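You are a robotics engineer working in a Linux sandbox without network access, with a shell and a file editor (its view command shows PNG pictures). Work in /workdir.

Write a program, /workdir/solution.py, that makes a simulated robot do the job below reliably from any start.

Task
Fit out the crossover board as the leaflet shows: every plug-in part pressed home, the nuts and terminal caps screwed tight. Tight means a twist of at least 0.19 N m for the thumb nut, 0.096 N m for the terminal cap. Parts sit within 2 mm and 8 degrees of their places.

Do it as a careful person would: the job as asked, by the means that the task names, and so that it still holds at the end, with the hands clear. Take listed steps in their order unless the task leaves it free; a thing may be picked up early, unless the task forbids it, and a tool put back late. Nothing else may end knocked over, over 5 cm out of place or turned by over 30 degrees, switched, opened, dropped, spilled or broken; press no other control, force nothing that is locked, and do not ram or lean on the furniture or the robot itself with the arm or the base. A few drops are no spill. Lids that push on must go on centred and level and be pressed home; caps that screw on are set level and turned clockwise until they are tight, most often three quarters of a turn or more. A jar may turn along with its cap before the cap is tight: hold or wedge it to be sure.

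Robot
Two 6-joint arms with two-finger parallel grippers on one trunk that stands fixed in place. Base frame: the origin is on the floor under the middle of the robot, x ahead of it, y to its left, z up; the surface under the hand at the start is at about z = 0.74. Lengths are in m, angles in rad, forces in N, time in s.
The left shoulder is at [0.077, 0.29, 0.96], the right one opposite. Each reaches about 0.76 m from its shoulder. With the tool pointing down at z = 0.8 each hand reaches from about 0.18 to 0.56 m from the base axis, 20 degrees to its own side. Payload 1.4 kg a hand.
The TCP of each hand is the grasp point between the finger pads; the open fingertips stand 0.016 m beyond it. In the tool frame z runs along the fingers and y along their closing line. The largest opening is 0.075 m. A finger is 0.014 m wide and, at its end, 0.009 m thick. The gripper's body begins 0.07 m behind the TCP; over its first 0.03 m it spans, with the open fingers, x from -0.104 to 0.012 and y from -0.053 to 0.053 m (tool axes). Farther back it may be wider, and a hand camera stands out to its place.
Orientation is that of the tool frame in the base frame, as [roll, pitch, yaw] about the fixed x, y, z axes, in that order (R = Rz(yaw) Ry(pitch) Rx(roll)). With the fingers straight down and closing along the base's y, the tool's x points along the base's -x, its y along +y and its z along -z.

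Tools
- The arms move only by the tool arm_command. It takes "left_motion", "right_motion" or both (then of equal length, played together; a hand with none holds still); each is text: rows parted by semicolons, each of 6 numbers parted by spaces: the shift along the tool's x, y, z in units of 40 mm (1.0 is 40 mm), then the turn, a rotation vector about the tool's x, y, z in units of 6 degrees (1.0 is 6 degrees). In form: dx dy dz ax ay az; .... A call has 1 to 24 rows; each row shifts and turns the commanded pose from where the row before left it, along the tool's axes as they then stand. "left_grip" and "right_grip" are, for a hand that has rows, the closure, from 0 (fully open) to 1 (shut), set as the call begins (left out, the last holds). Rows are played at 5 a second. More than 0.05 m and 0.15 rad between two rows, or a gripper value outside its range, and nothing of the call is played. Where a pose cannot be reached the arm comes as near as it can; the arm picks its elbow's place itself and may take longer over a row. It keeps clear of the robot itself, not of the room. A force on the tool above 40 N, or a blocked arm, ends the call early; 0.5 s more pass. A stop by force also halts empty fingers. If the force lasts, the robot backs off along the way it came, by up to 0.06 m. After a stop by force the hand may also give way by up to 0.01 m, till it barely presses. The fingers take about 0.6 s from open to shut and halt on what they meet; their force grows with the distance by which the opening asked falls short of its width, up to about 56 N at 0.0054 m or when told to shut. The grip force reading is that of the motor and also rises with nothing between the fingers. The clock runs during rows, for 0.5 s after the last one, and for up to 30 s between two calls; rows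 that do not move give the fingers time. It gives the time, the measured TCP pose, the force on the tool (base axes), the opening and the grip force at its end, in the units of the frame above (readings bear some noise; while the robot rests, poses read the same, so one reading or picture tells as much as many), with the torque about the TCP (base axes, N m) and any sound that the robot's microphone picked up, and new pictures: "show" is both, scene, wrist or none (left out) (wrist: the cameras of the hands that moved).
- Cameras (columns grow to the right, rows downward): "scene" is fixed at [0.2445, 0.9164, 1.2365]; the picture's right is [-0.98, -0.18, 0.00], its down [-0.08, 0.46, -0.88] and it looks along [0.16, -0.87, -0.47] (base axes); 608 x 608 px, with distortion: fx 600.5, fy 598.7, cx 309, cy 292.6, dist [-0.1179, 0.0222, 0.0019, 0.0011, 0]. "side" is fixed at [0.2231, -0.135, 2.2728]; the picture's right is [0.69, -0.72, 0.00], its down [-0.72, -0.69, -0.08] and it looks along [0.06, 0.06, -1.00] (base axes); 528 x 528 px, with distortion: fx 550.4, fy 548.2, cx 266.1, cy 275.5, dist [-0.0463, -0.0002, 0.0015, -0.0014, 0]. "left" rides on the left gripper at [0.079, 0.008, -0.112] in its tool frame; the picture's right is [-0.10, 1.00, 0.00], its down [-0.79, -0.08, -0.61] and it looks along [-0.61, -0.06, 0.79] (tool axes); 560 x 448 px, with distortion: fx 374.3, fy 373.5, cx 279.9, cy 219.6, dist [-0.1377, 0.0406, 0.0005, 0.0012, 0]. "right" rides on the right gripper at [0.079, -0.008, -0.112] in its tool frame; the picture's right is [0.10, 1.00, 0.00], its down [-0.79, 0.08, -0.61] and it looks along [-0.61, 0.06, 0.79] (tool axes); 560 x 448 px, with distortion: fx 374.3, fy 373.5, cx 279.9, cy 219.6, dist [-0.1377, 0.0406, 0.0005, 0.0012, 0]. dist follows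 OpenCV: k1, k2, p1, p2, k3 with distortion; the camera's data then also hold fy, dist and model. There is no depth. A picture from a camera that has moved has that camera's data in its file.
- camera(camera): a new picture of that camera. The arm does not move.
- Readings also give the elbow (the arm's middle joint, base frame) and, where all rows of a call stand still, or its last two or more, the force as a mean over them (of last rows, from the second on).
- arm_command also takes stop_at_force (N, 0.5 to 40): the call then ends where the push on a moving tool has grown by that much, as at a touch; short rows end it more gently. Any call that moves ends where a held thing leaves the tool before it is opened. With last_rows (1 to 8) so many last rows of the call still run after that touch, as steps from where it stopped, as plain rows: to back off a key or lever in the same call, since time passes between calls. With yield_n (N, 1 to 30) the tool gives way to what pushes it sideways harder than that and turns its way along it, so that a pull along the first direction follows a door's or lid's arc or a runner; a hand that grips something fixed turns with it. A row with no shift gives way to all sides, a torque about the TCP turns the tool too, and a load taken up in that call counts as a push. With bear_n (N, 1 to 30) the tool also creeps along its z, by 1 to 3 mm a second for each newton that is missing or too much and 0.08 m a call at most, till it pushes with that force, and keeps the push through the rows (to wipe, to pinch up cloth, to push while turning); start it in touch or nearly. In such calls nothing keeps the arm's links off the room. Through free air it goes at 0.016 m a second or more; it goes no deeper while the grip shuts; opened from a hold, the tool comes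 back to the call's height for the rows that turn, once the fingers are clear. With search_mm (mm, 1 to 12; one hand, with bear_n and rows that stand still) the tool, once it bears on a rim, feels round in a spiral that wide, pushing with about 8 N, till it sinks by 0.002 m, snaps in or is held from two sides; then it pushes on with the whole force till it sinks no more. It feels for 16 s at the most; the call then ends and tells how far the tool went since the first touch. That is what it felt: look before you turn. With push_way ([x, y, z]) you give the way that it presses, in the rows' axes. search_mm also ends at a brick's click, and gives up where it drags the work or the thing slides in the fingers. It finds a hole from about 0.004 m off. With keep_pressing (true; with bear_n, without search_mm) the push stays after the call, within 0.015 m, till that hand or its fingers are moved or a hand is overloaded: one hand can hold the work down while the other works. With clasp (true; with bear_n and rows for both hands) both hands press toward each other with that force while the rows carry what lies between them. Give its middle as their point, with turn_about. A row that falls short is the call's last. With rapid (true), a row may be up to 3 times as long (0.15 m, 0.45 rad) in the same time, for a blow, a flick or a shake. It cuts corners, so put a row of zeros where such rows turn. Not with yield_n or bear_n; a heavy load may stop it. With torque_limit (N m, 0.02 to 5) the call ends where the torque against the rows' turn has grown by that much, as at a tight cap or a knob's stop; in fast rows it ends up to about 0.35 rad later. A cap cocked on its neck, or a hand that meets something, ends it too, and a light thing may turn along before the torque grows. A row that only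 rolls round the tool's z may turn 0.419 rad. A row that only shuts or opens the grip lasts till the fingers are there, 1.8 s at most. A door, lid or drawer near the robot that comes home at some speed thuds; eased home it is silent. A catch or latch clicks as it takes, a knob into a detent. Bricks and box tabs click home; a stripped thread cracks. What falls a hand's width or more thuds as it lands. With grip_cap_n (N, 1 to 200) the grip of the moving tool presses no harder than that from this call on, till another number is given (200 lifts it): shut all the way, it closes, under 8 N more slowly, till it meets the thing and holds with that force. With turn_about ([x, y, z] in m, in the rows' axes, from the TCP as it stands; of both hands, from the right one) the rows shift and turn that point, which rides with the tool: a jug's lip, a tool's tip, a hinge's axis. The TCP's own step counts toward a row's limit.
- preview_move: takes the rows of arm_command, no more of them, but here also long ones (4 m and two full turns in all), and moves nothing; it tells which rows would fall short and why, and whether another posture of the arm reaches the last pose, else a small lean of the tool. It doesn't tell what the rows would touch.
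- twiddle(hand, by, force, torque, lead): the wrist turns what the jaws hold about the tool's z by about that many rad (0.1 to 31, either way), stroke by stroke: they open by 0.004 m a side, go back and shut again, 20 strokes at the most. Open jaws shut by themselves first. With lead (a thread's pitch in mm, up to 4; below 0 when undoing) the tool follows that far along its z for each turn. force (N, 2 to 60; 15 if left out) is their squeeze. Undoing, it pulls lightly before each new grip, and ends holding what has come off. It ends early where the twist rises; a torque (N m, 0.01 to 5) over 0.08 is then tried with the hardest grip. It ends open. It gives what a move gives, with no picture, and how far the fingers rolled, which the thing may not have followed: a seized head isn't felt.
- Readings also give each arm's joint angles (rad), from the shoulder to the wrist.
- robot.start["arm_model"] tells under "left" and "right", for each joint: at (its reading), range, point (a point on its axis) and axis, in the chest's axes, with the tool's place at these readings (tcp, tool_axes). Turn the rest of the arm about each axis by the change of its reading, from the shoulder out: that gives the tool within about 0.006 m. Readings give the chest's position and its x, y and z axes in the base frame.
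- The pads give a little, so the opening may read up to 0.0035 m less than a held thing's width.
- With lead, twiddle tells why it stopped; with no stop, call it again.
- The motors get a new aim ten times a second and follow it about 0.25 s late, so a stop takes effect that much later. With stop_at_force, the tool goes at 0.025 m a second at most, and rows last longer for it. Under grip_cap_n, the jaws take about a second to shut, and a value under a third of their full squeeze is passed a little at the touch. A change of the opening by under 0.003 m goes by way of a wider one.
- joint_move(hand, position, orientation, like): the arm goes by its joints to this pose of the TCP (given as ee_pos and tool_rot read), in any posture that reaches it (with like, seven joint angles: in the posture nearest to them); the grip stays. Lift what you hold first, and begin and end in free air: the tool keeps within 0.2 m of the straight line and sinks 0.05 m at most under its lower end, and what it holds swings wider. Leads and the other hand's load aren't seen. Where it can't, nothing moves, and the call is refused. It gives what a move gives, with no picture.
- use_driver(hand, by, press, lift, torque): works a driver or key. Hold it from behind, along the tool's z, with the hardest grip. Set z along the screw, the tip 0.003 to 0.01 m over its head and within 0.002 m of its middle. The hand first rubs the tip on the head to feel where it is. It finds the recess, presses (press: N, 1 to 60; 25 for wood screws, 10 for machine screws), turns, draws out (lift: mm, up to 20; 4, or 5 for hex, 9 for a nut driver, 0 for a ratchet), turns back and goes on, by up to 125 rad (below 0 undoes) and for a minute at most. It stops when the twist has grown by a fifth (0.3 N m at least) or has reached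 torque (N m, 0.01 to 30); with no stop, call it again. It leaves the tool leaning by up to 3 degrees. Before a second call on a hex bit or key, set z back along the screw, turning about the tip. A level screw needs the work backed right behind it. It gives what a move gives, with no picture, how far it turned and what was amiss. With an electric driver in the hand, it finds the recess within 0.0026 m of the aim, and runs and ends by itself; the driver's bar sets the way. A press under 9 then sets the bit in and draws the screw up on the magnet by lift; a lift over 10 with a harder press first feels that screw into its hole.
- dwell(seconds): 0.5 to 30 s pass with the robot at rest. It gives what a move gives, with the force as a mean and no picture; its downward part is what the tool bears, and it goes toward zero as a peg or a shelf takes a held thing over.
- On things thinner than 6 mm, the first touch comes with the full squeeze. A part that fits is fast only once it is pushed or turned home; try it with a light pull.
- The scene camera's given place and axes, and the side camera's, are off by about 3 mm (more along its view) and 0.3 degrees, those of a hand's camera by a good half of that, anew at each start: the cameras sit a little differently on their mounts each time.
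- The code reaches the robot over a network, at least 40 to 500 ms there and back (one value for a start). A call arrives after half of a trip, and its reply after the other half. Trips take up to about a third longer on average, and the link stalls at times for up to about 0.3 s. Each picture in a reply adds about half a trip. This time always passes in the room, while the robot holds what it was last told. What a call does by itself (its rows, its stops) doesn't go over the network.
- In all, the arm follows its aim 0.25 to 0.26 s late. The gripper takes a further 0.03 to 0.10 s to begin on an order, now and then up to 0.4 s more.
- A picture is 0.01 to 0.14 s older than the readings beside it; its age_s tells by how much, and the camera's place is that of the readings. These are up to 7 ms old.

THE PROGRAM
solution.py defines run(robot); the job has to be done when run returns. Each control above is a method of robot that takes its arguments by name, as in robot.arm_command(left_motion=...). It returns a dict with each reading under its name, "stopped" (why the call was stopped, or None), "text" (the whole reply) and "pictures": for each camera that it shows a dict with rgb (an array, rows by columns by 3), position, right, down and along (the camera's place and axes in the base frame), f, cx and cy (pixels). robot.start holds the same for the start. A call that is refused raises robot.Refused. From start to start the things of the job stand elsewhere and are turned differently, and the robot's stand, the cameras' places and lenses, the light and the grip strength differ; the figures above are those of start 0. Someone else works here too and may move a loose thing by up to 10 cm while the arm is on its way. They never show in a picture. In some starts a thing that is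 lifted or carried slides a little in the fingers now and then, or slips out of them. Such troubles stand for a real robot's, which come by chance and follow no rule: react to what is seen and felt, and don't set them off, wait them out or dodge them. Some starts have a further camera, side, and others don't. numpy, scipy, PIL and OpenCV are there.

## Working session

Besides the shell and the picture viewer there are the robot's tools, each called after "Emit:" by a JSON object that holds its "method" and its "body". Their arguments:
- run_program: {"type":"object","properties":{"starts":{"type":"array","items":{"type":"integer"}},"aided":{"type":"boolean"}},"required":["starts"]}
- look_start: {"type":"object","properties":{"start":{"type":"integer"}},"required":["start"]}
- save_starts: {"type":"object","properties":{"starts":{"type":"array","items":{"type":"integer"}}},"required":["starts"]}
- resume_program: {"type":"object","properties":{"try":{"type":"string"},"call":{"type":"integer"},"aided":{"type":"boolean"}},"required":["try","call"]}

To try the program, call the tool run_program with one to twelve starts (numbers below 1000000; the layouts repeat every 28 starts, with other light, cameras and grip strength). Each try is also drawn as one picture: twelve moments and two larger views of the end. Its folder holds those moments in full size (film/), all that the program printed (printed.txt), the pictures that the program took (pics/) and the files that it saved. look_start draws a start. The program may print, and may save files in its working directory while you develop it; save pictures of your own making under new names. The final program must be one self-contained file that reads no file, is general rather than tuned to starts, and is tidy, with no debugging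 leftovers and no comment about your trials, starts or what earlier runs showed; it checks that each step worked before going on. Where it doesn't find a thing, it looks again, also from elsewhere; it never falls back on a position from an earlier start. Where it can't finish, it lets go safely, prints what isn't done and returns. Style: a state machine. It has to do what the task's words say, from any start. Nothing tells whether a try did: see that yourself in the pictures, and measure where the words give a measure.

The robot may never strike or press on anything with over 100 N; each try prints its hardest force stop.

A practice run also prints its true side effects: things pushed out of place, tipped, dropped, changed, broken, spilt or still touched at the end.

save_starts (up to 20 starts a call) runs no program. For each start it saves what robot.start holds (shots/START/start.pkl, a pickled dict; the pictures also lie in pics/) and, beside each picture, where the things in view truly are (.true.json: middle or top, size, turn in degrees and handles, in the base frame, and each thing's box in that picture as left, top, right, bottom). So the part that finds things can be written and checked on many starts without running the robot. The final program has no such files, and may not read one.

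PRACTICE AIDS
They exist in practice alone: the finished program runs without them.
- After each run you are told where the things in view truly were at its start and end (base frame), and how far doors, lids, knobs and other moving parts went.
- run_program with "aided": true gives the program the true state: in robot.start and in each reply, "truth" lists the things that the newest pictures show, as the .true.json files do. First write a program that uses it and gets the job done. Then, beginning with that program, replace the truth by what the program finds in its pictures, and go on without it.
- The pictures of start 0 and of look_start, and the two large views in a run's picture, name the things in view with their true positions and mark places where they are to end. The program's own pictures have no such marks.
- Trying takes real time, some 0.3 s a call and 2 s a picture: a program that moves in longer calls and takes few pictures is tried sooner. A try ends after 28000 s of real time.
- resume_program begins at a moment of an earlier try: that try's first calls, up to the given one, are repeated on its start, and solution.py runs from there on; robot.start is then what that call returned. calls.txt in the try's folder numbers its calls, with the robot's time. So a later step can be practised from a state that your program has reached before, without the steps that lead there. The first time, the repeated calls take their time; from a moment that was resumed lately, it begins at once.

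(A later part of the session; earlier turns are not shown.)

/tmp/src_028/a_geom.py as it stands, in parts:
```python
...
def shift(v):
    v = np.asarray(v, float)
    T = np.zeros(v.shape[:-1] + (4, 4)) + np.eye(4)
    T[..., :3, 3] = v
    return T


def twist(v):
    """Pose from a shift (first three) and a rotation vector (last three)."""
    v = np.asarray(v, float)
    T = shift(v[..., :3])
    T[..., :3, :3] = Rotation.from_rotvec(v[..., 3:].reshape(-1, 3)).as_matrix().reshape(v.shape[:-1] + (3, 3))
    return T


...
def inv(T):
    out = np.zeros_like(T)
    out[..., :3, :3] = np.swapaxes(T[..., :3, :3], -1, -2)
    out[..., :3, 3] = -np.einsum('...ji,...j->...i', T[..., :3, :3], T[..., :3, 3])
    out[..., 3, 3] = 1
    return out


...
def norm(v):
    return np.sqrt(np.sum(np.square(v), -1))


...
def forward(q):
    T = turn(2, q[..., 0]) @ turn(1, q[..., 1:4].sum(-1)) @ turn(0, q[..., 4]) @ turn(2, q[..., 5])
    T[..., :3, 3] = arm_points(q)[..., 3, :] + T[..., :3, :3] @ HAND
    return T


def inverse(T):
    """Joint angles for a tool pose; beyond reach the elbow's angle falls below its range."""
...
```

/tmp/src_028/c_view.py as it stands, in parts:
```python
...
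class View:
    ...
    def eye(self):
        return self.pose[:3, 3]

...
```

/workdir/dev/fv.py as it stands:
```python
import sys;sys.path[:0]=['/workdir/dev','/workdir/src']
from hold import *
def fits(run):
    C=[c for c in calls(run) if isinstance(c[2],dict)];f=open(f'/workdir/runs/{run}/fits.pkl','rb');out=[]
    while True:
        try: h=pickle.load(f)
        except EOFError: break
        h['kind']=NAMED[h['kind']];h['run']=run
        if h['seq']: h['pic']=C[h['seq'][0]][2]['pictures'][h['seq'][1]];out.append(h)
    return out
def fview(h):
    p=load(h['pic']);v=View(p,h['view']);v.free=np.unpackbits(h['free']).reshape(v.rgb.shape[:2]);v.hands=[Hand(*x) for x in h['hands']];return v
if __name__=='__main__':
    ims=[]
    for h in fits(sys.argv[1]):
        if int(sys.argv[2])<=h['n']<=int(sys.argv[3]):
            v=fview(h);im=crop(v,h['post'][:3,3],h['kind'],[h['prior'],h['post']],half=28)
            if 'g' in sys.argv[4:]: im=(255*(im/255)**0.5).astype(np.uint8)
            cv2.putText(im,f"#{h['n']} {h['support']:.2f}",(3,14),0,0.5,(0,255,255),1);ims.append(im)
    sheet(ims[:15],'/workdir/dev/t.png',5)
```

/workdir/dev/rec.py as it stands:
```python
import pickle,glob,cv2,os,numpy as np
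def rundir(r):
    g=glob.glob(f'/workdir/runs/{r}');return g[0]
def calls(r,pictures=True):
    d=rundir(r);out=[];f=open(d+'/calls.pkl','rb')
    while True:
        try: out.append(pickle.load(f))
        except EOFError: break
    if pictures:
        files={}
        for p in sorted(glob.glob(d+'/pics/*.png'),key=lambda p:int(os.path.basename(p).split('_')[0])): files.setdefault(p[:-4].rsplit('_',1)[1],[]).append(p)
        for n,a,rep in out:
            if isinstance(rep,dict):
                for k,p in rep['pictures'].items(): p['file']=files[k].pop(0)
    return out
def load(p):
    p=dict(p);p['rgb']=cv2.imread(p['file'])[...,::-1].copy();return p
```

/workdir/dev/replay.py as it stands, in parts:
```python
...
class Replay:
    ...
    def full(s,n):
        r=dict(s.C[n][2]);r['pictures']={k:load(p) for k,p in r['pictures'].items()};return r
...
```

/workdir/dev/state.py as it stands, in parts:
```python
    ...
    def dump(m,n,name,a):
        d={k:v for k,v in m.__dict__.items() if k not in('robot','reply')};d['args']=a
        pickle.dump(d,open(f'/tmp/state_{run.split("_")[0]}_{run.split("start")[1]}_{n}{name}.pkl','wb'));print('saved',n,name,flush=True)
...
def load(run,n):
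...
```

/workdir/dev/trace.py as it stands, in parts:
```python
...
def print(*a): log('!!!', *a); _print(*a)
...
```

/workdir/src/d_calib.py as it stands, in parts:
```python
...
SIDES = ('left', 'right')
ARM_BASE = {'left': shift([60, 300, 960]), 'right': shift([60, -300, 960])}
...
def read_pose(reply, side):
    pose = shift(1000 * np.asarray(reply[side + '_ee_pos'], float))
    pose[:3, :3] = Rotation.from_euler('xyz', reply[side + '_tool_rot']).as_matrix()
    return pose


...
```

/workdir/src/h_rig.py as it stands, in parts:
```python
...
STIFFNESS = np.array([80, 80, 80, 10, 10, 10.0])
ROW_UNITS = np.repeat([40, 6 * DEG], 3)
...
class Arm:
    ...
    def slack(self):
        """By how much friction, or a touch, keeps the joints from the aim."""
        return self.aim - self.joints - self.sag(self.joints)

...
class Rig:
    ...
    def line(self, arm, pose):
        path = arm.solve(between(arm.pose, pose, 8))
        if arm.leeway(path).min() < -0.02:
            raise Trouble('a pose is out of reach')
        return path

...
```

```bash
cd /workdir; cat > dev/t92.py <<'E'
import sys;sys.path[:0]=['/workdir/dev','/workdir/src']
from rec import calls
from h_rig import *
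import pickle
np.set_printoptions(precision=1,suppress=True,linewidth=200)
def data(run,side):
    C=[c for c in calls(run,False) if isinstance(c[2],dict)]
    P=read_pose(C[0][2],side);aim=q0=inverse(inv(ARM_BASE[side])@P);out=[];ok=True
    for k,(n,a,r) in enumerate(C):
        if n=='joint_move' and a['hand']==side:
            P=shift(np.array(a['position'])*1e3);P[:3,:3]=Rotation.from_euler('xyz',a['orientation']).as_matrix();ok=True;aim=inverse(inv(ARM_BASE[side])@P)
        Q=[aim]
        if side+'_motion' in a:
            for row in a[side+'_motion'].split(';'):
                P=P@twist(np.array(row.split(),float)*ROW_UNITS);Q.append(inverse(inv(ARM_BASE[side])@P))
        if side+'_ee_pos' not in r: continue
        q=inverse(inv(ARM_BASE[side])@read_pose(r,side))
        if r['stopped'] or f'{side} hand out of reach' in r['text']: ok=False
        if ok and len(Q)>1: out.append(dict(k=k,Q=np.array(Q),q0=q0,q=q,F=np.array(r[side+'_wrist_force']),w=r[side+'_grip_width'],g=r[side+'_grasp_force']))
        aim=Q[-1];q0=q
    return out
if __name__=='__main__':
  D={}
  for run in sys.argv[1:]:
    for side in SIDES:
        d=data(run,side);D[run,side]=d
        row=[]
        for j in range(6):
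            S=[];
            for e in d:
                Q=e['Q'][:,j];st=np.diff(Q);st=st[np.abs(st)>1e-5]
                if e['g']>5 or norm(e['F'])>4 or len(st)<3 or len(e['Q'])>23: continue
                if np.all(np.sign(st[-3:])==np.sign(st[-1])) and abs(st[-3:].sum())>0.03: S.append((np.sign(st[-1]),1e3*(Q[-1]-e['q'][j])))
            S=np.array(S);p,m=S[S[:,0]>0,1],S[S[:,0]<0,1]
            row.append('%5.1f±%3.1f %5.1f±%3.1f'%(np.median(p),p.std(),np.median(m),m.std()))
        print(run[9:],side[0],' | '.join(row))
  pickle.dump(D,open('/tmp/slack.pkl','wb'))
E
python dev/t92.py 031_start{1,4,6,7,10,11} 024_start{2,3,9,23,26}
```

```text
1 l   3.5±3.3  -1.7±1.0 |   8.6±4.3  -4.5±4.4 |   4.6±4.1  -6.9±7.0 |   3.6±4.5  -2.4±5.1 |   4.6±2.3  -4.1±1.9 |   2.2±2.9  -2.7±2.8
1 r   4.5±1.6  -3.5±2.5 |   3.9±3.9  -8.3±2.9 |   7.3±7.6  -3.3±10.7 |   5.3±5.2  -5.8±6.1 |   5.4±2.1  -4.5±1.8 |   4.4±2.9  -5.6±3.3
4 l   1.5±1.7  -3.1±1.0 |  10.4±6.1  -1.7±6.3 |   1.0±10.6  -7.9±10.9 |   4.5±6.9   0.4±7.2 |   3.1±1.5  -4.2±2.1 |   3.6±3.0  -3.5±3.3
4 r   1.7±3.0  -4.2±4.2 |   7.2±4.7  -5.8±4.9 |   1.4±7.5  -4.8±7.0 |   3.6±7.2  -4.9±5.9 |   5.0±2.8  -5.3±2.6 |   4.9±4.6  -6.7±4.4
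6 l   2.0±2.6  -2.7±2.5 |   4.5±4.2  -7.9±3.9 |   3.4±5.9  -5.1±7.1 |   7.0±5.6   0.1±5.7 |   4.8±2.6  -5.4±2.4 |   4.4±4.1  -4.4±3.3
6 r   1.8±2.7  -4.7±2.9 |   9.4±4.6  -4.6±4.6 |   2.4±6.8  -7.3±7.1 |   2.2±7.9  -3.7±7.2 |   5.5±2.6  -5.6±2.7 |   4.0±4.3  -4.6±4.5
7 l   3.6±4.3  -2.7±3.3 |   5.2±6.5 -10.3±6.9 |   9.7±8.6  -6.8±9.6 |   6.3±8.4  -2.7±6.5 |   5.9±3.8  -5.6±2.5 |   5.4±4.6  -1.7±3.7
7 r   1.5±2.2  -2.8±2.4 |   7.2±6.1  -3.5±4.9 |  -3.7±10.2 -13.1±11.5 |   9.1±7.1  -3.6±6.5 |   5.8±1.9  -4.4±2.6 |   3.8±3.3  -4.3±2.6
10 l   5.0±4.5  -0.1±3.2 |   4.4±8.9  -8.4±9.7 |   4.6±8.2  -2.4±18.8 |   4.4±11.2  -5.1±10.1 |   4.8±3.3  -4.6±3.1 |   5.7±4.5  -5.2±5.8
10 r   3.0±2.6  -1.4±5.6 |   7.6±5.1  -5.7±4.7 |  -0.6±7.2 -10.8±9.7 |  11.0±9.5   0.9±8.3 |   5.6±3.6  -4.4±3.1 |   5.4±4.0  -1.7±6.9
11 l   1.7±1.6  -4.2±1.3 |   6.1±3.2  -7.5±2.3 |   3.3±4.8  -3.2±6.4 |   4.2±5.2  -4.2±4.6 |   4.0±1.5  -4.7±1.9 |   3.4±3.1  -4.4±3.1
11 r   3.7±2.0  -1.4±2.0 |   5.2±4.8  -8.9±4.3 |   9.0±6.8  -3.5±7.3 |   3.0±5.5  -6.5±6.3 |   5.0±3.1  -4.3±2.7 |   7.0±4.3  -2.4±4.9
2 l   3.7±2.4  -3.8±3.2 |   5.9±6.2  -5.5±4.0 |   5.8±7.7   0.8±14.2 |   0.8±7.5  -7.9±7.2 |   4.3±2.2  -6.0±2.9 |   6.0±3.1  -8.2±5.2
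2 r   3.3±2.2  -4.3±3.8 |   1.2±8.6 -12.0±10.5 |  13.5±12.4   3.2±12.3 |   0.7±7.9  -7.5±7.1 |   4.2±3.0  -6.3±2.0 |   4.9±2.4  -6.2±4.1
3 l   3.9±3.1  -0.9±1.4 |   9.7±5.1  -4.3±3.3 |   0.5±5.4  -9.8±9.1 |   4.6±4.8  -4.3±4.7 |   4.9±3.2  -3.7±1.7 |   4.5±3.0  -5.0±5.2
3 r   3.9±3.1   1.6±4.3 |   7.3±3.9  -7.9±4.1 |   5.4±5.5  -4.8±7.2 |   3.5±6.3  -3.6±4.3 |   4.7±2.2  -5.3±2.8 |   5.7±4.4  -0.2±4.4
9 l   0.1±2.1  -3.2±2.2 |   4.2±3.7  -9.4±3.6 |   8.7±6.2  -2.2±7.8 |   5.8±5.4  -8.6±4.6 |   5.0±1.3  -5.2±3.1 |   1.5±2.6  -6.7±3.7
9 r   0.8±2.5  -4.7±2.2 |   4.8±3.2  -5.2±3.1 |  -1.8±6.4  -3.1±10.1 |   4.4±4.0  -3.6±6.0 |   5.5±2.3  -5.7±2.3 |   3.3±3.0  -4.9±2.9
23 l   0.6±2.8  -4.0±2.1 |   5.8±4.0  -8.2±3.4 |   2.7±5.1  -3.2±5.5 |   6.4±3.8  -3.4±3.6 |   4.0±1.8  -5.7±1.7 |   1.6±2.6  -5.2±5.2
23 r   4.0±2.0  -1.4±1.9 |   5.3±4.3  -5.6±5.7 |  -0.1±8.1  -4.2±4.8 |   8.3±5.8  -2.9±7.3 |   5.3±1.9  -6.3±2.2 |   4.0±2.6  -3.3±2.5
26 l   2.2±2.1  -3.8±2.2 |   8.8±3.0  -5.3±4.7 |   5.3±5.9  -4.8±6.8 |   5.5±4.5  -8.5±4.6 |   5.2±2.5  -2.3±1.5 |   2.9±3.3  -6.8±4.4
26 r   3.1±2.1  -0.7±3.3 |   6.9±3.6  -5.8±4.5 |  -0.2±5.5  -7.7±27.2 |   5.4±5.7  -2.6±4.8 |   2.7±2.8  -4.4±2.0 |   5.3±3.5  -1.2±4.9
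```

```bash
cd /workdir; cat > dev/t93.py <<'E'
import sys;sys.path[:0]=['/workdir/dev','/workdir/src']
from h_rig import *
import pickle
np.set_printoptions(precision=1,suppress=True,linewidth=200)
D=pickle.load(open('/tmp/slack.pkl','rb'))
import matplotlib;matplotlib.use('Agg');import matplotlib.pyplot as plt
fig,ax=plt.subplots(4,5,figsize=(18,11))
for r,key in enumerate([('031_start10','right'),('031_start10','left'),('031_start11','right'),('031_start6','left')]):
  d=[e for e in D[key] if e['g']<5 and norm(e['F'])<4 and len(e['Q'])<24 and len(e['Q'])>4]
  q=np.array([e['q'] for e in d]);S=np.array([1e3*(e['Q'][-1]-e['q']) for e in d]);mv=np.array([e['Q'][-1]-e['Q'][max(len(e['Q'])-5,0)] for e in d])
  for c,(j,x,lab) in enumerate([(1,mv[:,1],'move'),(2,mv[:,2],'move'),(3,mv[:,3],'move'),(2,q[:,2],'q2'),(3,q[:,3],'q3')]):
    ax[r,c].scatter(x,S[:,j],c=np.sign(mv[:,j]),s=8,cmap='coolwarm');ax[r,c].set_title(f'{key} j{j} vs {lab}',fontsize=8);ax[r,c].set_ylim(-35,35);ax[r,c].grid()
plt.tight_layout();plt.savefig('dev/t.png',dpi=80)
E
python dev/t93.py
```

```text
Traceback (most recent call last):
  File "/workdir/dev/t93.py", line 6, in <module>
    import matplotlib;matplotlib.use('Agg');import matplotlib.pyplot as plt
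    ^^^^^^^^^^^^^^^^^
ModuleNotFoundError: No module named 'matplotlib'
```

```bash
cd /workdir; cat > dev/plot.py <<'E'
import numpy as np,cv2
def scatter(x,y,c=None,title='',ylim=None,w=300,h=200):
    im=np.full((h,w,3),255,np.uint8);x=np.array(x,float);y=np.array(y,float)
    lo,hi=ylim or (y.min(),y.max());x0,x1=x.min(),x.max()+1e-9
    X=lambda v:int(10+(v-x0)/(x1-x0)*(w-20));Y=lambda v:int(h-10-(v-lo)/(hi-lo)*(h-20))
    cv2.line(im,(0,Y(0)),(w,Y(0)),(200,200,200));cv2.line(im,(X(0),0),(X(0),h),(200,200,200))
    for k in range(len(x)): cv2.circle(im,(X(x[k]),Y(np.clip(y[k],lo,hi))),2,(0,0,200) if c is None or c[k]>0 else (200,0,0),-1)
    cv2.putText(im,f'{title} x[{x0:.2f},{x1:.2f}] y[{lo:.0f},{hi:.0f}]',(3,11),0,0.35,(0,0,0));cv2.rectangle(im,(0,0),(w-1,h-1),(0,0,0))
    return im
def grid(rows,name='/workdir/dev/t.png'): cv2.imwrite(name,np.vstack([np.hstack(r) for r in rows]))
E
cat > dev/t93.py <<'E'
import sys;sys.path[:0]=['/workdir/dev','/workdir/src']
from h_rig import *
from plot import *
import pickle
D=pickle.load(open('/tmp/slack.pkl','rb'));R=[]
for r,key in enumerate([('031_start10','right'),('031_start10','left'),('031_start11','right'),('031_start6','left')]):
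  d=[e for e in D[key] if e['g']<5 and norm(e['F'])<4 and len(e['Q'])<24 and len(e['Q'])>4]
  q=np.array([e['q'] for e in d]);S=np.array([1e3*(e['Q'][-1]-e['q']) for e in d]);mv=np.array([e['Q'][-1]-e['Q'][max(len(e['Q'])-5,0)] for e in d])
  R.append([scatter(x,S[:,j],mv[:,j],f'j{j} vs {lab}',(-35,35)) for j,x,lab in [(1,mv[:,1],'move'),(2,mv[:,2],'move'),(3,mv[:,3],'move'),(2,q[:,2],'q2'),(3,q[:,3],'q3')]])
grid(R)
E
python dev/t93.py
```

```text
(no output)
```

View /workdir/dev/t.png

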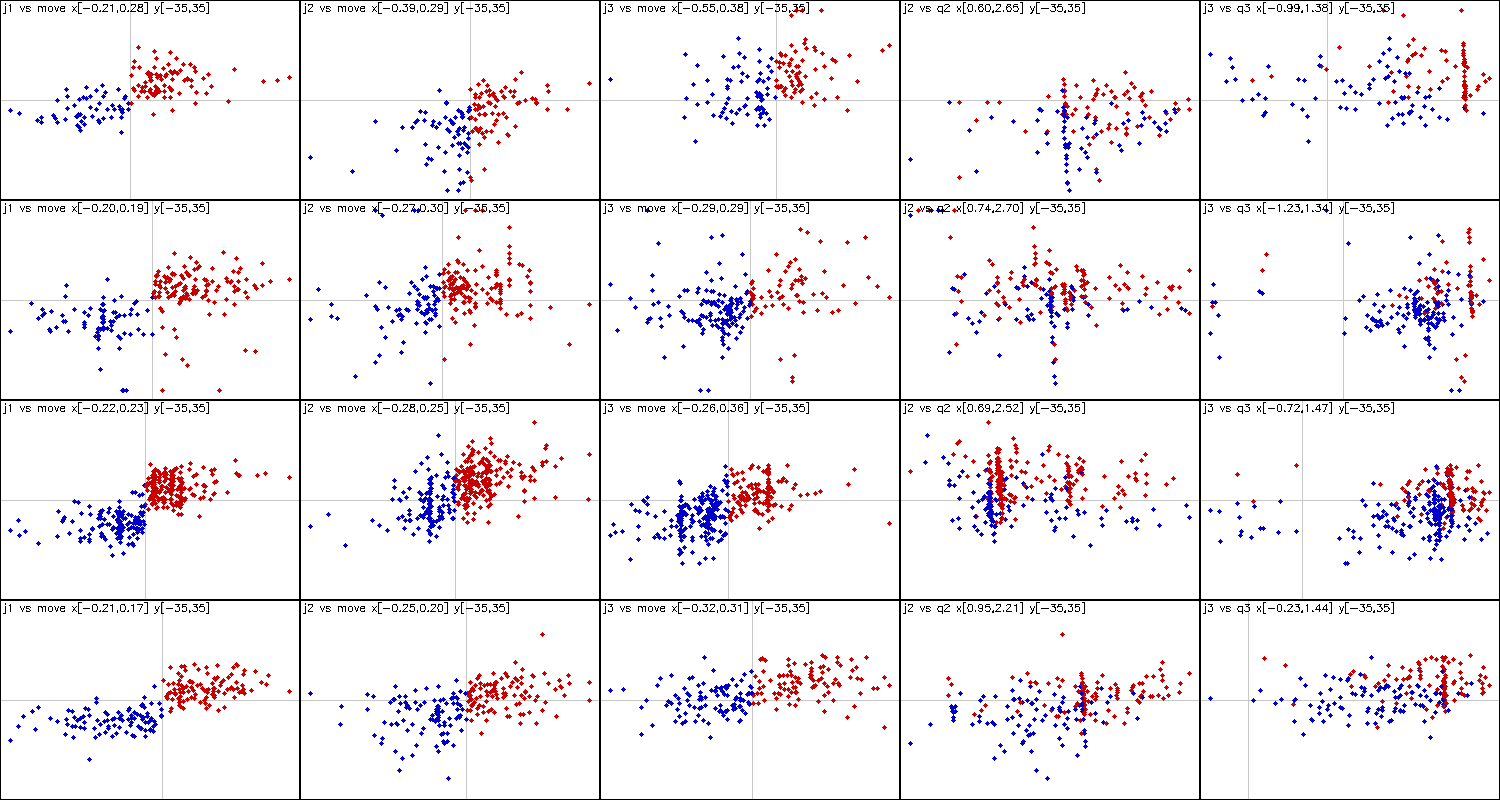

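```bash
cd /workdir; cat > dev/t94.py <<'E'
import sys;sys.path[:0]=['/workdir/dev','/workdir/src']
from rec import calls
from h_rig import *
from plot import *
np.set_printoptions(precision=1,suppress=True,linewidth=200)
def jac(q):
    P=forward(q+1e-5*np.vstack([np.zeros(6),np.eye(6)]))
    return np.c_[(P[1:,:3,3]-P[0,:3,3])/1e-5/1e3, Rotation.from_matrix(P[1:,:3,:3]@P[0,:3,:3].T).as_rotvec()/1e-5]
def data(run,side):
    C=[c for c in calls(run,False) if isinstance(c[2],dict)]
    P=read_pose(C[0][2],side);out=[];ok=True;seg=0
    for k,(n,a,r) in enumerate(C):
        if n=='joint_move' and a['hand']==side:
            P=shift(np.array(a['position'])*1e3);P[:3,:3]=Rotation.from_euler('xyz',a['orientation']).as_matrix();ok=True;seg+=1
        rows=a.get(side+'_motion','').split(';') if side+'_motion' in a else []
        for row in rows: P=P@twist(np.array(row.split(),float)*ROW_UNITS)
        if side+'_ee_pos' not in r: continue
        q=inverse(inv(ARM_BASE[side])@read_pose(r,side));aim=inverse(inv(ARM_BASE[side])@P)
        if (r['stopped'] and rows) or f'{side} hand out of reach' in r['text']: ok=False
        W=np.r_[r.get(side+'_mean force',r[side+'_wrist_force']),r[side+'_wrist_torque']]
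        if ok and 0<len(rows)<24: out.append(dict(k=k,seg=seg,q=q,aim=aim,slack=aim-q,sf=-jac(q)@W/STIFFNESS,W=W,P=P,raw=np.array(r[side+'_joint angles'])))
    return out
if __name__=='__main__':
  R=[]
  for key in [('031_start10','right'),('031_start10','left'),('031_start11','right'),('031_start6','left')]:
    d=data(*key)[:400];k=[e['k'] for e in d];res=1e3*np.array([e['slack']-e['sf'] for e in d]);seg=np.array([e['seg']%2 for e in d])
    R.append([scatter(k,res[:,j],seg,f'j{j}',(-35,35)) for j in range(5)])
  grid(R)
E
python dev/t94.py
```

```text
(no output)
```

View /workdir/dev/t.png

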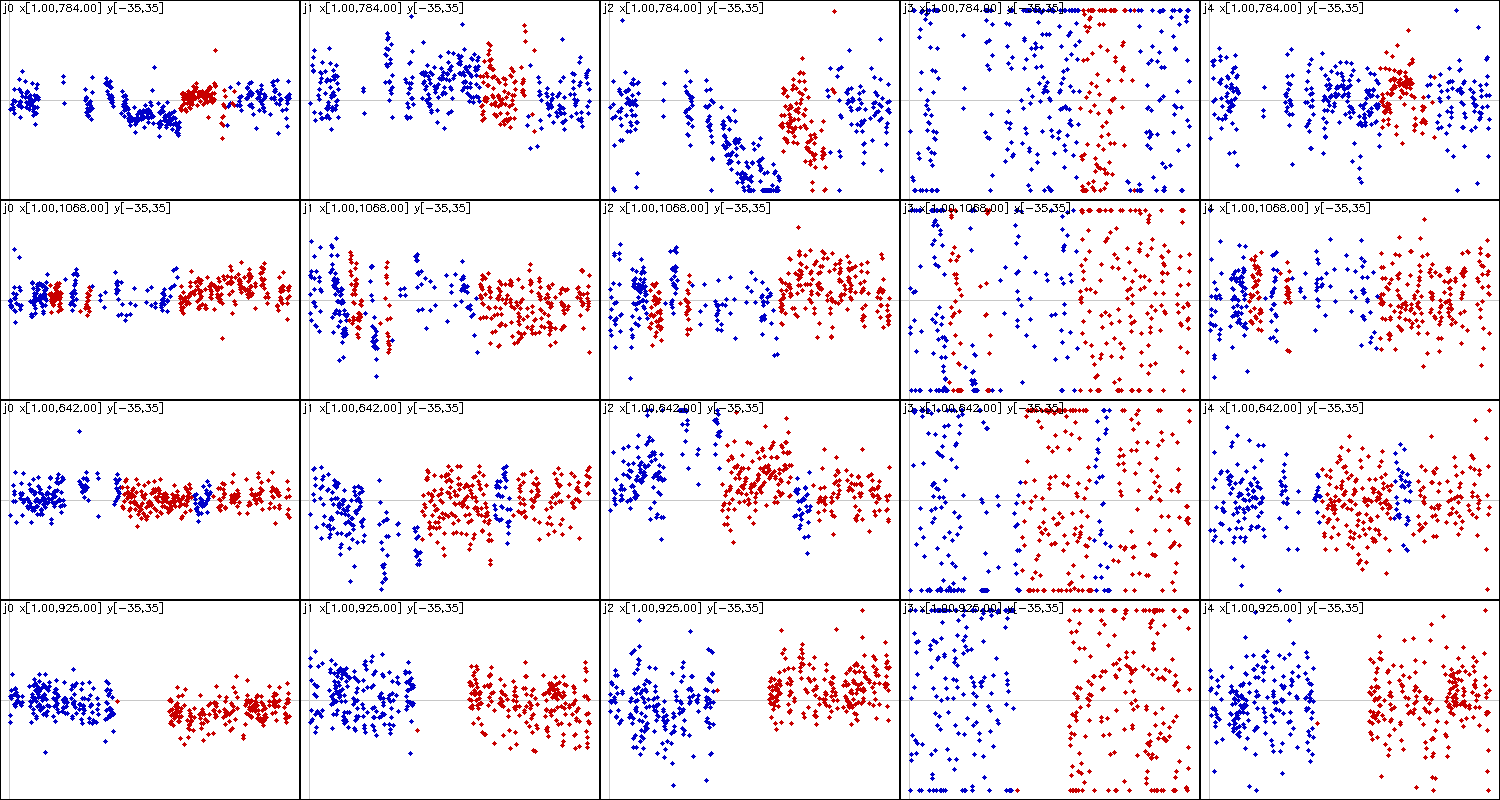

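```bash
cd /workdir; cat > dev/t95.py <<'E'
import sys;sys.path[:0]=['/workdir/dev','/workdir/src']
from t94 import *
import itertools
A={}
for run in ['031_start%d'%s for s in (1,4,6,7,10,11)]+['024_start%d'%s for s in (2,3,9,23,26)]:
  for side in SIDES:
    d=data(run,side)
    for seg,g in itertools.groupby(d,lambda e:e['seg']):
        g=list(g)
        for b in range(0,len(g)-7,8):
            r=1e3*np.median([e['slack']-e['sf'] for e in g[b:b+8]],0)
            A.setdefault((seg>0,min(int(np.log2(b/8+1)),5)),[]).append(r[[0,1,2,4,5]])
for k in sorted(A): print(k,len(A[k]),np.sqrt(np.mean(np.square(A[k]),0)))
# single calls with big jumps
d=data('031_start11','right')[:120]
for e in d[::3]: print(e['k'],1e3*(e['slack']-e['sf'])[[0,1,2,4,5]],e['q'],e['W'][:3])
E
python dev/t95.py
```

```text
(False, 0) 22 [2.1 5.9 4.  4.7 4.1]
(False, 1) 44 [2.2 3.5 5.  5.1 3.9]
(False, 2) 74 [2.1 6.4 6.6 3.9 4.4]
(False, 3) 97 [ 3.9  8.1 13.3  5.4  5.5]
(False, 4) 58 [ 5.9 15.7 28.8  6.3  6.1]
(True, 0) 23 [2.3 4.3 4.4 5.  2.5]
(True, 1) 45 [2.7 6.7 5.1 4.9 4.3]
(True, 2) 66 [3.1 6.  5.6 5.8 4.4]
(True, 3) 99 [ 4.   8.6 10.1  6.7  4. ]
(True, 4) 99 [ 5.1  9.4 13.1  5.5  4.3]
(True, 5) 61 [ 3.5  6.2 15.2  4.8  6.5]
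1 [ -6.   -5.8  -4.2 -11.8  -3.6] [-0.5  0.   1.7  1.2 -0.1 -0.2] [ 1.3 -0.5  1. ]
11 [  2.2  12.3  -0.2 -12.  -12.3] [ 0.4  0.9  1.4  0.9 -0.4  0.7] [-2.7 -1.3  0.5]
14 [-0.4  8.4  2.7  7.8 -4.8] [0.9 1.  1.1 1.3 0.5 0.4] [-1.  -1.5  0.1]
26 [ 0.4  0.7  4.1 -9.   5.4] [ 0.1  0.5  1.7  1.3 -0.2 -0.1] [0.9 0.3 0.7]
29 [-6.1  8.   4.3 -3.5 -3. ] [-0.3  0.8  1.3  0.6 -0.4  1.6] [-1.9 -0.3 -0.1]
32 [ 10.2   9.3  19.9  -4.5 -20.6] [-0.6  0.8  1.1  1.2 -0.3  1.2] [-4.   3.4 -0.7]
40 [-2.5  3.6  9.7 28.   6.2] [-0.   0.6  1.6  0.4  0.1 -2. ] [-2.7 -0.8  0.1]
44 [-3.1  9.9 20.8  7.8 10. ] [-0.3  1.1  0.9  0.7  0.3 -1.5] [-3.4  1.1 -0.5]
47 [ -2.6 -13.4  -3.3   7.   10.6] [-0.1  0.8  1.5  1.3  0.1  1.2] [ 2.9 -0.9 -0.4]
50 [ 3.1 -6.9 11.3  9.1 -9.2] [0.2 0.6 1.7 1.4 0.  0.4] [-0.4 -0.5 -0.6]
53 [ -4.2  -7.7   5.6  22.4 -10.8] [ 0.1  0.8  1.6  1.2  0.7 -0.7] [ 0.6 -0.4  1.1]
57 [ -4.    5.8   3.1 -23.2   0.3] [-0.7  0.5  2.2  0.8 -0.3  1.1] [ 0.2 -0.3  2. ]
60 [-0.5  0.7  0.5  6.3  0. ] [-0.7  0.5  2.2  0.7 -0.3  1.1] [-0.3  0.  -0.6]
63 [-2.6 -4.7  1.8 13.9 -5.7] [-0.7  0.5  2.2  0.7 -0.3  1.2] [-0.1 -0.3 -3.6]
66 [ 5.3 -2.1 16.7  1.5 -1.4] [ 0.6  1.2  0.8  1.1 -0.4  1.9] [-0.5  0.4 -1.4]
69 [-0.9 -2.8 13.5  2.6 -6.2] [ 0.6  1.2  0.8  1.1 -0.4  1.9] [-0.7 -0.8  0.2]
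72 [ -4.  -13.   14.7   2.1  -5.7] [-0.3  1.   1.1  1.3  0.1 -0.1] [-0.2 -0.1  0.5]
75 [  2.   -0.2   7.2 -25.7 -12.1] [-0.5  0.7  1.8  0.7  0.   1.3] [-0.2  1.7  0.6]
78 [-1.8 -0.2 10.7  0.3 -7.6] [-0.5  0.7  1.8  0.7  0.   1.3] [-0.3  0.1  0.5]
81 [  0.1  -3.9  10.7 -16.3  -5.7] [-0.5  0.7  1.8  0.7  0.   1.3] [0.6 0.5 0.4]
85 [  2.2 -13.7  21.8  11.1  -3.3] [ 0.7  1.   0.9  1.3  0.  -1.8] [ 0.5  0.6 -0.2]
88 [ 0.7 -8.3 13.4  2.2 -3.3] [ 0.7  1.1  1.   1.1  0.  -1.8] [1.3 0.8 1. ]
91 [  4.8 -18.7  17.   -0.3   2.5] [ 0.7  1.1  0.9  1.3  0.  -1.8] [ 0.1  0.3 -0.5]
94 [  8.4  -9.1  -7.5   6.5 -16.1] [ 0.1  1.1  1.   1.   0.6 -0.8] [ 6.   0.2 -0.3]
97 [-7.7 -7.2 17.4  5.6  2.7] [-0.1  1.1  1.   1.2  0.  -1.7] [-1.  -0.6 -0.1]
100 [ 1.  -9.7  8.6  3.5 -7. ] [-0.1  1.1  1.   1.1  0.  -1.7] [ 1.5 -0.3 -0.4]
103 [-2.5  3.4 18.6 12.7  3.6] [ 0.6  0.9  1.2  1.1  0.  -1.5] [ 0.2 -0.6 -0.9]
106 [ 1.4 -4.5 10.1 -3.  -1.6] [ 0.6  1.   1.2  1.   0.1 -1.5] [ 0.7  0.5 -0.6]
109 [  3.7 -16.5  -5.7   5.4 -14.3] [ 0.4  0.9  1.3  1.2  0.2 -1.1] [ 4.3  2.3 -0.7]
112 [ 10.1   0.5  10.8 -10.3   6.5] [ 0.1  0.7  1.8  0.7 -0.5 -1.4] [-0.1  0.7  0.1]
115 [-0.2  2.4 13.2 -1.2  1.4] [ 0.1  0.7  1.8  0.6 -0.5 -1.4] [-0.1  0.  -0.2]
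118 [ -4.9  -8.5  -7.   15.3 -14.3] [ 0.1  0.7  1.8  0.7 -0.5 -1.4] [ 2.1 -0.4 -1.6]
121 [ 8.9  3.2  7.7  1.1 -3.2] [0.8 1.2 0.7 1.1 0.5 1. ] [-0.9  0.1  2.6]
124 [ -0.2 -16.2  12.6  21.2   8.3] [0.9 1.1 0.7 1.2 0.5 1.1] [ 0.4 -0.9 -0.3]
161 [ 26.6  -9.7  42.5 -60.7 -31.3] [-0.2  1.2  1.1  0.7 -0.8  1.9] [-5.8  3.3  1.4]
165 [  5.6 -34.8  44.7   5.5 -12.4] [ 0.   1.2  0.9  0.6 -0.5 -0.7] [ 2.2 -0.1  0.2]
168 [  4.8 -19.2  29.4   3.5   1.2] [ 0.   1.2  0.9  0.6 -0.5 -0.7] [-0.5 -0.3  0. ]
171 [  0.8 -28.7  44.4  13.7 -13.3] [ 0.   1.2  0.9  0.6 -0.5 -0.7] [ 2.6 -0.2 -1.4]
174 [  5.8 -31.   49.1   3.8   3.8] [ 0.   1.2  0.8  0.7 -0.5 -0.7] [ 0.   0.1 -0.7]
177 [  8.4  -4.9  38.3 -10.9   1.5] [ 0.5  1.1  1.2  0.2 -0.  -0. ] [-2.6 -0.7  2.3]
```

```bash
cd /workdir; grep -n -B22 -A3 -m1 'arm was blocked' runs/031_start10/log.txt | cut -c1-200; echo; grep -n -B9 -A3 'cannot meet' runs/031_start1[01]/log.txt | cut -c18-200
```

```text
491-#579 t1721 cpu38 PICK 
492-    pick left closing [-0.0, -1.0, -0.0] z [1.0, -0.0, 0.01] at [-14.5, 0.0, -0.1] down -1.0
493-    refit #580 0.8 [0.1, -1.3, 0.5, -0.4, 0.1, -0.0]
494-    took #588 left [31.0, 31.0] 29.5
495-    refit #589 0.76 [1.0, -0.3, 0.1, 0.1, -1.3, 0.0]
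496-      hold TRUE [-1.5, -2.3, 2.2] yaw 0 tilt 90 vs 89
497-#589 t1738 cpu39 DECIDE 
498-    pass closing [1.0, 0.0, 0.0] z [0.0, -0.57, -0.82] at [0.0, 5.6, 15.0]
499-    refit #593 0.8 [0.3, 0.3, -0.4, -0.1, 3.1, 0.0]
500-      hold TRUE [-0.4, 0.2, 1.3] yaw 0 tilt 79 vs 81
501-    refit #593 0.68 [-1.1, -0.2, -0.2, 0.1, -0.2, -0.2]
502-    settle #597 [-1.7, 0.3, -0.9]
503-    took #599 right [16.0, 16.0] 14.9
504-    refit #601 0.73 [-0.1, 0.8, -1.5, -2.0, -0.3, 0.0]
505-      hold TRUE [-0.1, 0.2, -0.3] yaw -3 tilt 79 vs 79
506-#601 t1759 cpu40 DECIDE 
507-#601 t1759 cpu40 FIT 
508-    refit #603 0.71 [0.2, -0.1, -1.1, 1.9, -0.1, -0.2]
509-      hold TRUE [-1.3, 0.5, 0.8] yaw 0 tilt 2 vs 2
510-    hover right learned True trim [-0.4, -0.1, -0.2, 0.1, 0.0, -0.0] tool z [0.01, 0.54, -0.84]
511-    touch #604 aim [0.0, 0.0, 0.0] got [2.9, -0.3, 0.3] z 7.9 TRUE [0.2, 0.4, 0.8] yaw -0 tilt 1 vs 1
512-    touch #605 aim [-1.5, -0.3, 0.2] got [0.1, 0.5, 0.1] z 6.4 TRUE [-0.6, 1.2, 1.3] yaw -0 tilt 1 vs 0
513:    #606 ['heard: snap'] stopped in row 5 (right hand): the arm was blocked; the commanded pose is now the measured one
514-!!! FIT: a move was stopped in row 5 (right hand): the arm was blocked; the commanded pose is now the measured one
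515-#606 t1772 cpu40 RECOVER 
516-    #608 ['heard: pop'] 

log.txt-707-#791 t2133 cpu58 PICK 
log.txt-708-    pick left closing [-0.0, -1.0, 0.0] z [0.94, -0.0, -0.34] at [-12.6, 0.0, 1.4] down -0.94
log.txt-709-    refit #792 0.65 [0.1, -0.2, 0.5, 0.7, -0.1, 0.0]
log.txt-710-    settle #799 [-1.0, 0.5, 1.1]
log.txt-711-    took #800 left [26.0, 26.0] 24.6
log.txt-712-    refit #801 0.84 [0.8, -0.1, 0.4, 0.0, -2.1, 0.1]
log.txt-713-      hold TRUE [-1.2, 0.4, 1.5] yaw -0 tilt 90 vs 88
log.txt-714-#801 t2149 cpu59 DECIDE 
log.txt-715-    pass closing [1.0, 0.0, 0.0] z [0.0, -0.42, -0.91] at [0.0, 4.5, 19.2]
log.txt:716:!!! DECIDE: the hands cannot meet
log.txt-717-#813 t2173 cpu62 RECOVER 
log.txt-718-#814 t2174 cpu62 EXAMINE 
log.txt-719-    refit #816 0.71 [1.2, 0.1, -0.2, -0.1, 2.3, -0.0]

log.txt-339-    refit #541 0.67 [-0.2, -0.1, -0.4, -0.1, -2.9, 0.3]
log.txt-340-      hold TRUE [-1.6, -0.2, 1.2] yaw 1 tilt 90 vs 87
log.txt-341-#541 t1363 cpu41 EXAMINE 
log.txt-342-    refit #543 0.8 [0.5, 0.1, -0.6, -0.2, 1.9, 0.2]
log.txt-343-      hold TRUE [-2.7, 1.1, 0.6] yaw -1 tilt 121 vs 120
log.txt-344-    refit #543 0.74 [-1.1, 2.1, 1.6, -0.0, 0.1, -0.2]
log.txt-345-    examined [0.5, 0.1, -0.6, -0.2, 1.9, 0.2]
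log.txt-346-#543 t1368 cpu42 DECIDE 
log.txt-347-    pass closing [1.0, 0.0, 0.0] z [0.0, -0.21, -0.98] at [0.0, 3.7, 17.3]
log.txt:348:!!! DECIDE: the hands cannot meet
log.txt-349-#555 t1396 cpu45 RECOVER 
log.txt-350-#556 t1397 cpu45 EXAMINE 
log.txt-351-    refit #558 0.74 [0.4, -0.3, -0.5, 0.1, -1.2, 0.1]
```

```bash
cd /workdir; grep -n -B32 -m1 'cement resistor does not' runs/031_start11/log.txt | cut -c1-170; echo;  grep -n -B32 -m1 'cement resistor does not' runs/031_start6/log.txt | cut -c1-170
```

```text
448-    touch #651 aim [1.1, 1.5, -0.2] got [0.4, 1.0, -0.3] z 5.3 TRUE [-0.9, -2.0, 2.0] yaw 0 tilt 0 vs 0
449-    #652 ['heard: snap'] 
450-      press True [0.4, 0.9, -0.1] z -1.3 TRUE [-0.8, -0.9, 1.7] yaw 0 tilt 0 vs 0
451-    release right off [0.3, 1.1, -1.4] tool x [-0.0, -0.98, -0.21] z [-0.01, 0.21, -0.98]
452-    seen link p True 1 0.76 0.56 [0.2, -0.1, -0.2] h 0.0 TRUE [-0.5, -0.0, 0.4] yaw -0 tilt 0 vs 0
453-#656 t1588 cpu57 LOCATE cement resistor
454-    measure load plug 2 True [8.0, 196.9, -5.9] up [-1.0, -0.01, 0.0] score 0.96 rough pins
455-    measure cement resistor 3 True [4.9, 192.4, -6.2] up [-0.94, -0.0, -0.34] score 1.62  pins
456-#660 t1598 cpu59 PICK 
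457-    pick left closing [-0.0, -1.0, 0.0] z [0.97, -0.0, 0.26] at [-14.2, 0.0, 5.5] down -1.0
458-    refit #662 0.62 [-0.2, 0.0, 0.4, -0.4, 0.1, -0.1]
459-    took #668 left [26.0, 26.0] 24.5
460-    refit #669 0.73 [0.3, -0.0, -0.3, 0.1, 4.0, -0.1]
461-      hold TRUE [-0.7, -0.1, 0.9] yaw -1 tilt 112 vs 114
462-#669 t1616 cpu60 DECIDE 
463-    pass closing [1.0, 0.0, 0.0] z [0.0, -0.42, -0.91] at [0.0, 4.5, 19.2]
464-    refit #671 0.73 [-0.5, -0.0, -2.1, -0.1, 5.7, -0.0]
465-      hold TRUE [-1.3, -2.1, 0.6] yaw -0 tilt 57 vs 65
466-    refit #671 0.72 [-2.1, -1.0, 1.0, 0.0, 0.2, -0.2]
467-    settle #675 [0.5, 0.2, 1.4]
468-    settle #679 [-0.9, -1.3, -0.6]
469-    took #680 right [12.0, 12.0] 11.0
470-    refit #682 0.69 [-0.0, -0.5, -0.8, 4.1, -0.0, 0.1]
471-      hold TRUE [-0.7, -1.6, 0.6] yaw 3 tilt 63 vs 66
472-#682 t1636 cpu60 DECIDE 
473-#682 t1636 cpu60 FIT 
474-    refit #684 0.71 [-0.2, -0.2, 0.6, 1.9, -0.0, 0.1]
475-      hold TRUE [-0.3, -0.7, 0.7] yaw -0 tilt 4 vs 2
476-    hover right learned True trim [0.3, -0.7, 0.0, 0.0, -0.0, 0.0] tool z [-0.02, 0.48, -0.88]
477-    touch #685 aim [0.0, 0.0, 0.0] got [-0.3, 0.2, -0.1] z 7.3 TRUE [-1.6, -0.8, 1.1] yaw 0 tilt 6 vs 0
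478-      press False [-1.0, 1.9, 0.0] z -0.1 TRUE [-1.3, 0.9, 1.5] yaw -0 tilt 6 vs 0
479-    touch #689 aim [0.8, -0.2, -0.6] got [-1.4, 1.9, -0.4] z 0.6 TRUE [-1.8, 0.9, 0.8] yaw 0 tilt 5 vs 1
480:!!! FIT: the cement resistor does not go in

442-    pass closing [0.0, 1.0, 0.0] z [0.21, -0.0, -0.98] at [-3.2, 0.0, 15.0]
443-    refit #740 0.71 [0.0, -0.3, -0.9, 5.1, 0.1, -0.0]
444-      hold TRUE [-1.6, -2.0, 2.9] yaw 10 tilt 87 vs 90
445-    refit #740 0.56 [0.7, 2.6, 1.0, -0.4, 0.0, 0.1]
446-    took #744 right [26.0, 26.0] 25.3
447-    refit #746 0.64 [-0.3, -0.6, -0.6, -0.3, 0.4, 0.2]
448-      hold TRUE [-0.6, 1.3, 1.3] yaw 3 tilt 88 vs 90
449-#746 t2056 cpu82 DECIDE 
450-#746 t2056 cpu82 SET_DOWN 
451-    refit #748 0.74 [1.3, 0.3, 0.3, 0.2, -1.8, -0.1]
452-      hold TRUE [-5.0, -2.1, 3.0] yaw -1 tilt 4 vs 2
453-!!! SET_DOWN: a pose is out of reach
454-#748 t2063 cpu83 RECOVER 
455-#750 t2067 cpu83 EXAMINE 
456-    refit #752 0.71 [-4.7, 0.6, -4.3, -0.0, 1.3, -0.1]
457-      hold TRUE [4.5, -4.9, 2.7] yaw -1 tilt 55 vs 56
458-    refit #752 0.78 [3.3, 2.1, 4.0, 0.3, -0.6, 0.2]
459-    examined [-4.7, 0.6, -4.3, -0.0, 1.3, -0.1]
460-#752 t2071 cpu83 DECIDE 
461-#752 t2071 cpu84 FIT 
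462-    refit #754 0.76 [1.8, -0.5, -0.2, -0.0, -4.9, 0.0]
463-      hold TRUE [2.6, 0.8, 5.4] yaw -1 tilt 3 vs 5
464-    hover right learned True trim [0.5, -0.0, 0.8, -0.0, 0.1, -0.1] tool z [0.2, -0.0, -0.98]
465-    touch #755 aim [0.0, 0.0, 0.0] got [-1.2, -0.6, 0.1] z 3.0 TRUE [3.4, -0.1, 6.4] yaw -0 tilt 2 vs 0
466-      press False [-1.2, -0.7, 0.1] z 2.5 TRUE [4.4, 0.0, 7.0] yaw -0 tilt 2 vs 0
467-    touch #758 aim [1.0, 0.7, -0.0] got [0.4, -0.2, 0.0] z 3.0 TRUE [3.8, 0.4, 6.4] yaw -0 tilt 2 vs 0
468-      press False [-0.5, 0.3, 0.1] z 2.3 TRUE [5.7, -0.0, 7.1] yaw -1 tilt 2 vs 1
469-    touch #761 aim [0.8, 1.2, -0.5] got [-0.4, 0.5, -0.4] z 2.9 TRUE [4.6, -0.3, 6.5] yaw -1 tilt 2 vs 0
470-      press False [-0.2, 0.1, -0.5] z 2.3 TRUE [4.3, 0.2, 7.2] yaw -1 tilt 2 vs 1
471-    touch #764 aim [2.0, 0.8, -0.2] got [0.2, 0.7, 0.1] z 2.7 TRUE [4.9, -0.4, 6.7] yaw -0 tilt 2 vs 0
472-      press False [1.0, 0.9, 0.2] z 1.1 TRUE [5.2, -0.7, 7.4] yaw -0 tilt 2 vs 0
473-    touch #767 aim [2.9, 0.0, -0.3] got [1.9, -0.7, -0.4] z -0.2 TRUE [4.3, -0.0, 6.7] yaw -1 tilt 2 vs 1
474:!!! FIT: the cement resistor does not go in
```

```bash
cd /workdir; python dev/fv.py 031_start11 660 712; cp dev/t.png dev/t1.png; python dev/fv.py 031_start6 715 756;  python - <<'E'
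import cv2,numpy as np
a=cv2.imread('/workdir/dev/t1.png')[:600];b=cv2.imread('/workdir/dev/t.png')[:900]
cv2.imwrite('/workdir/dev/t.png',np.vstack([a,b]))
E
```

```text
(no output)
```

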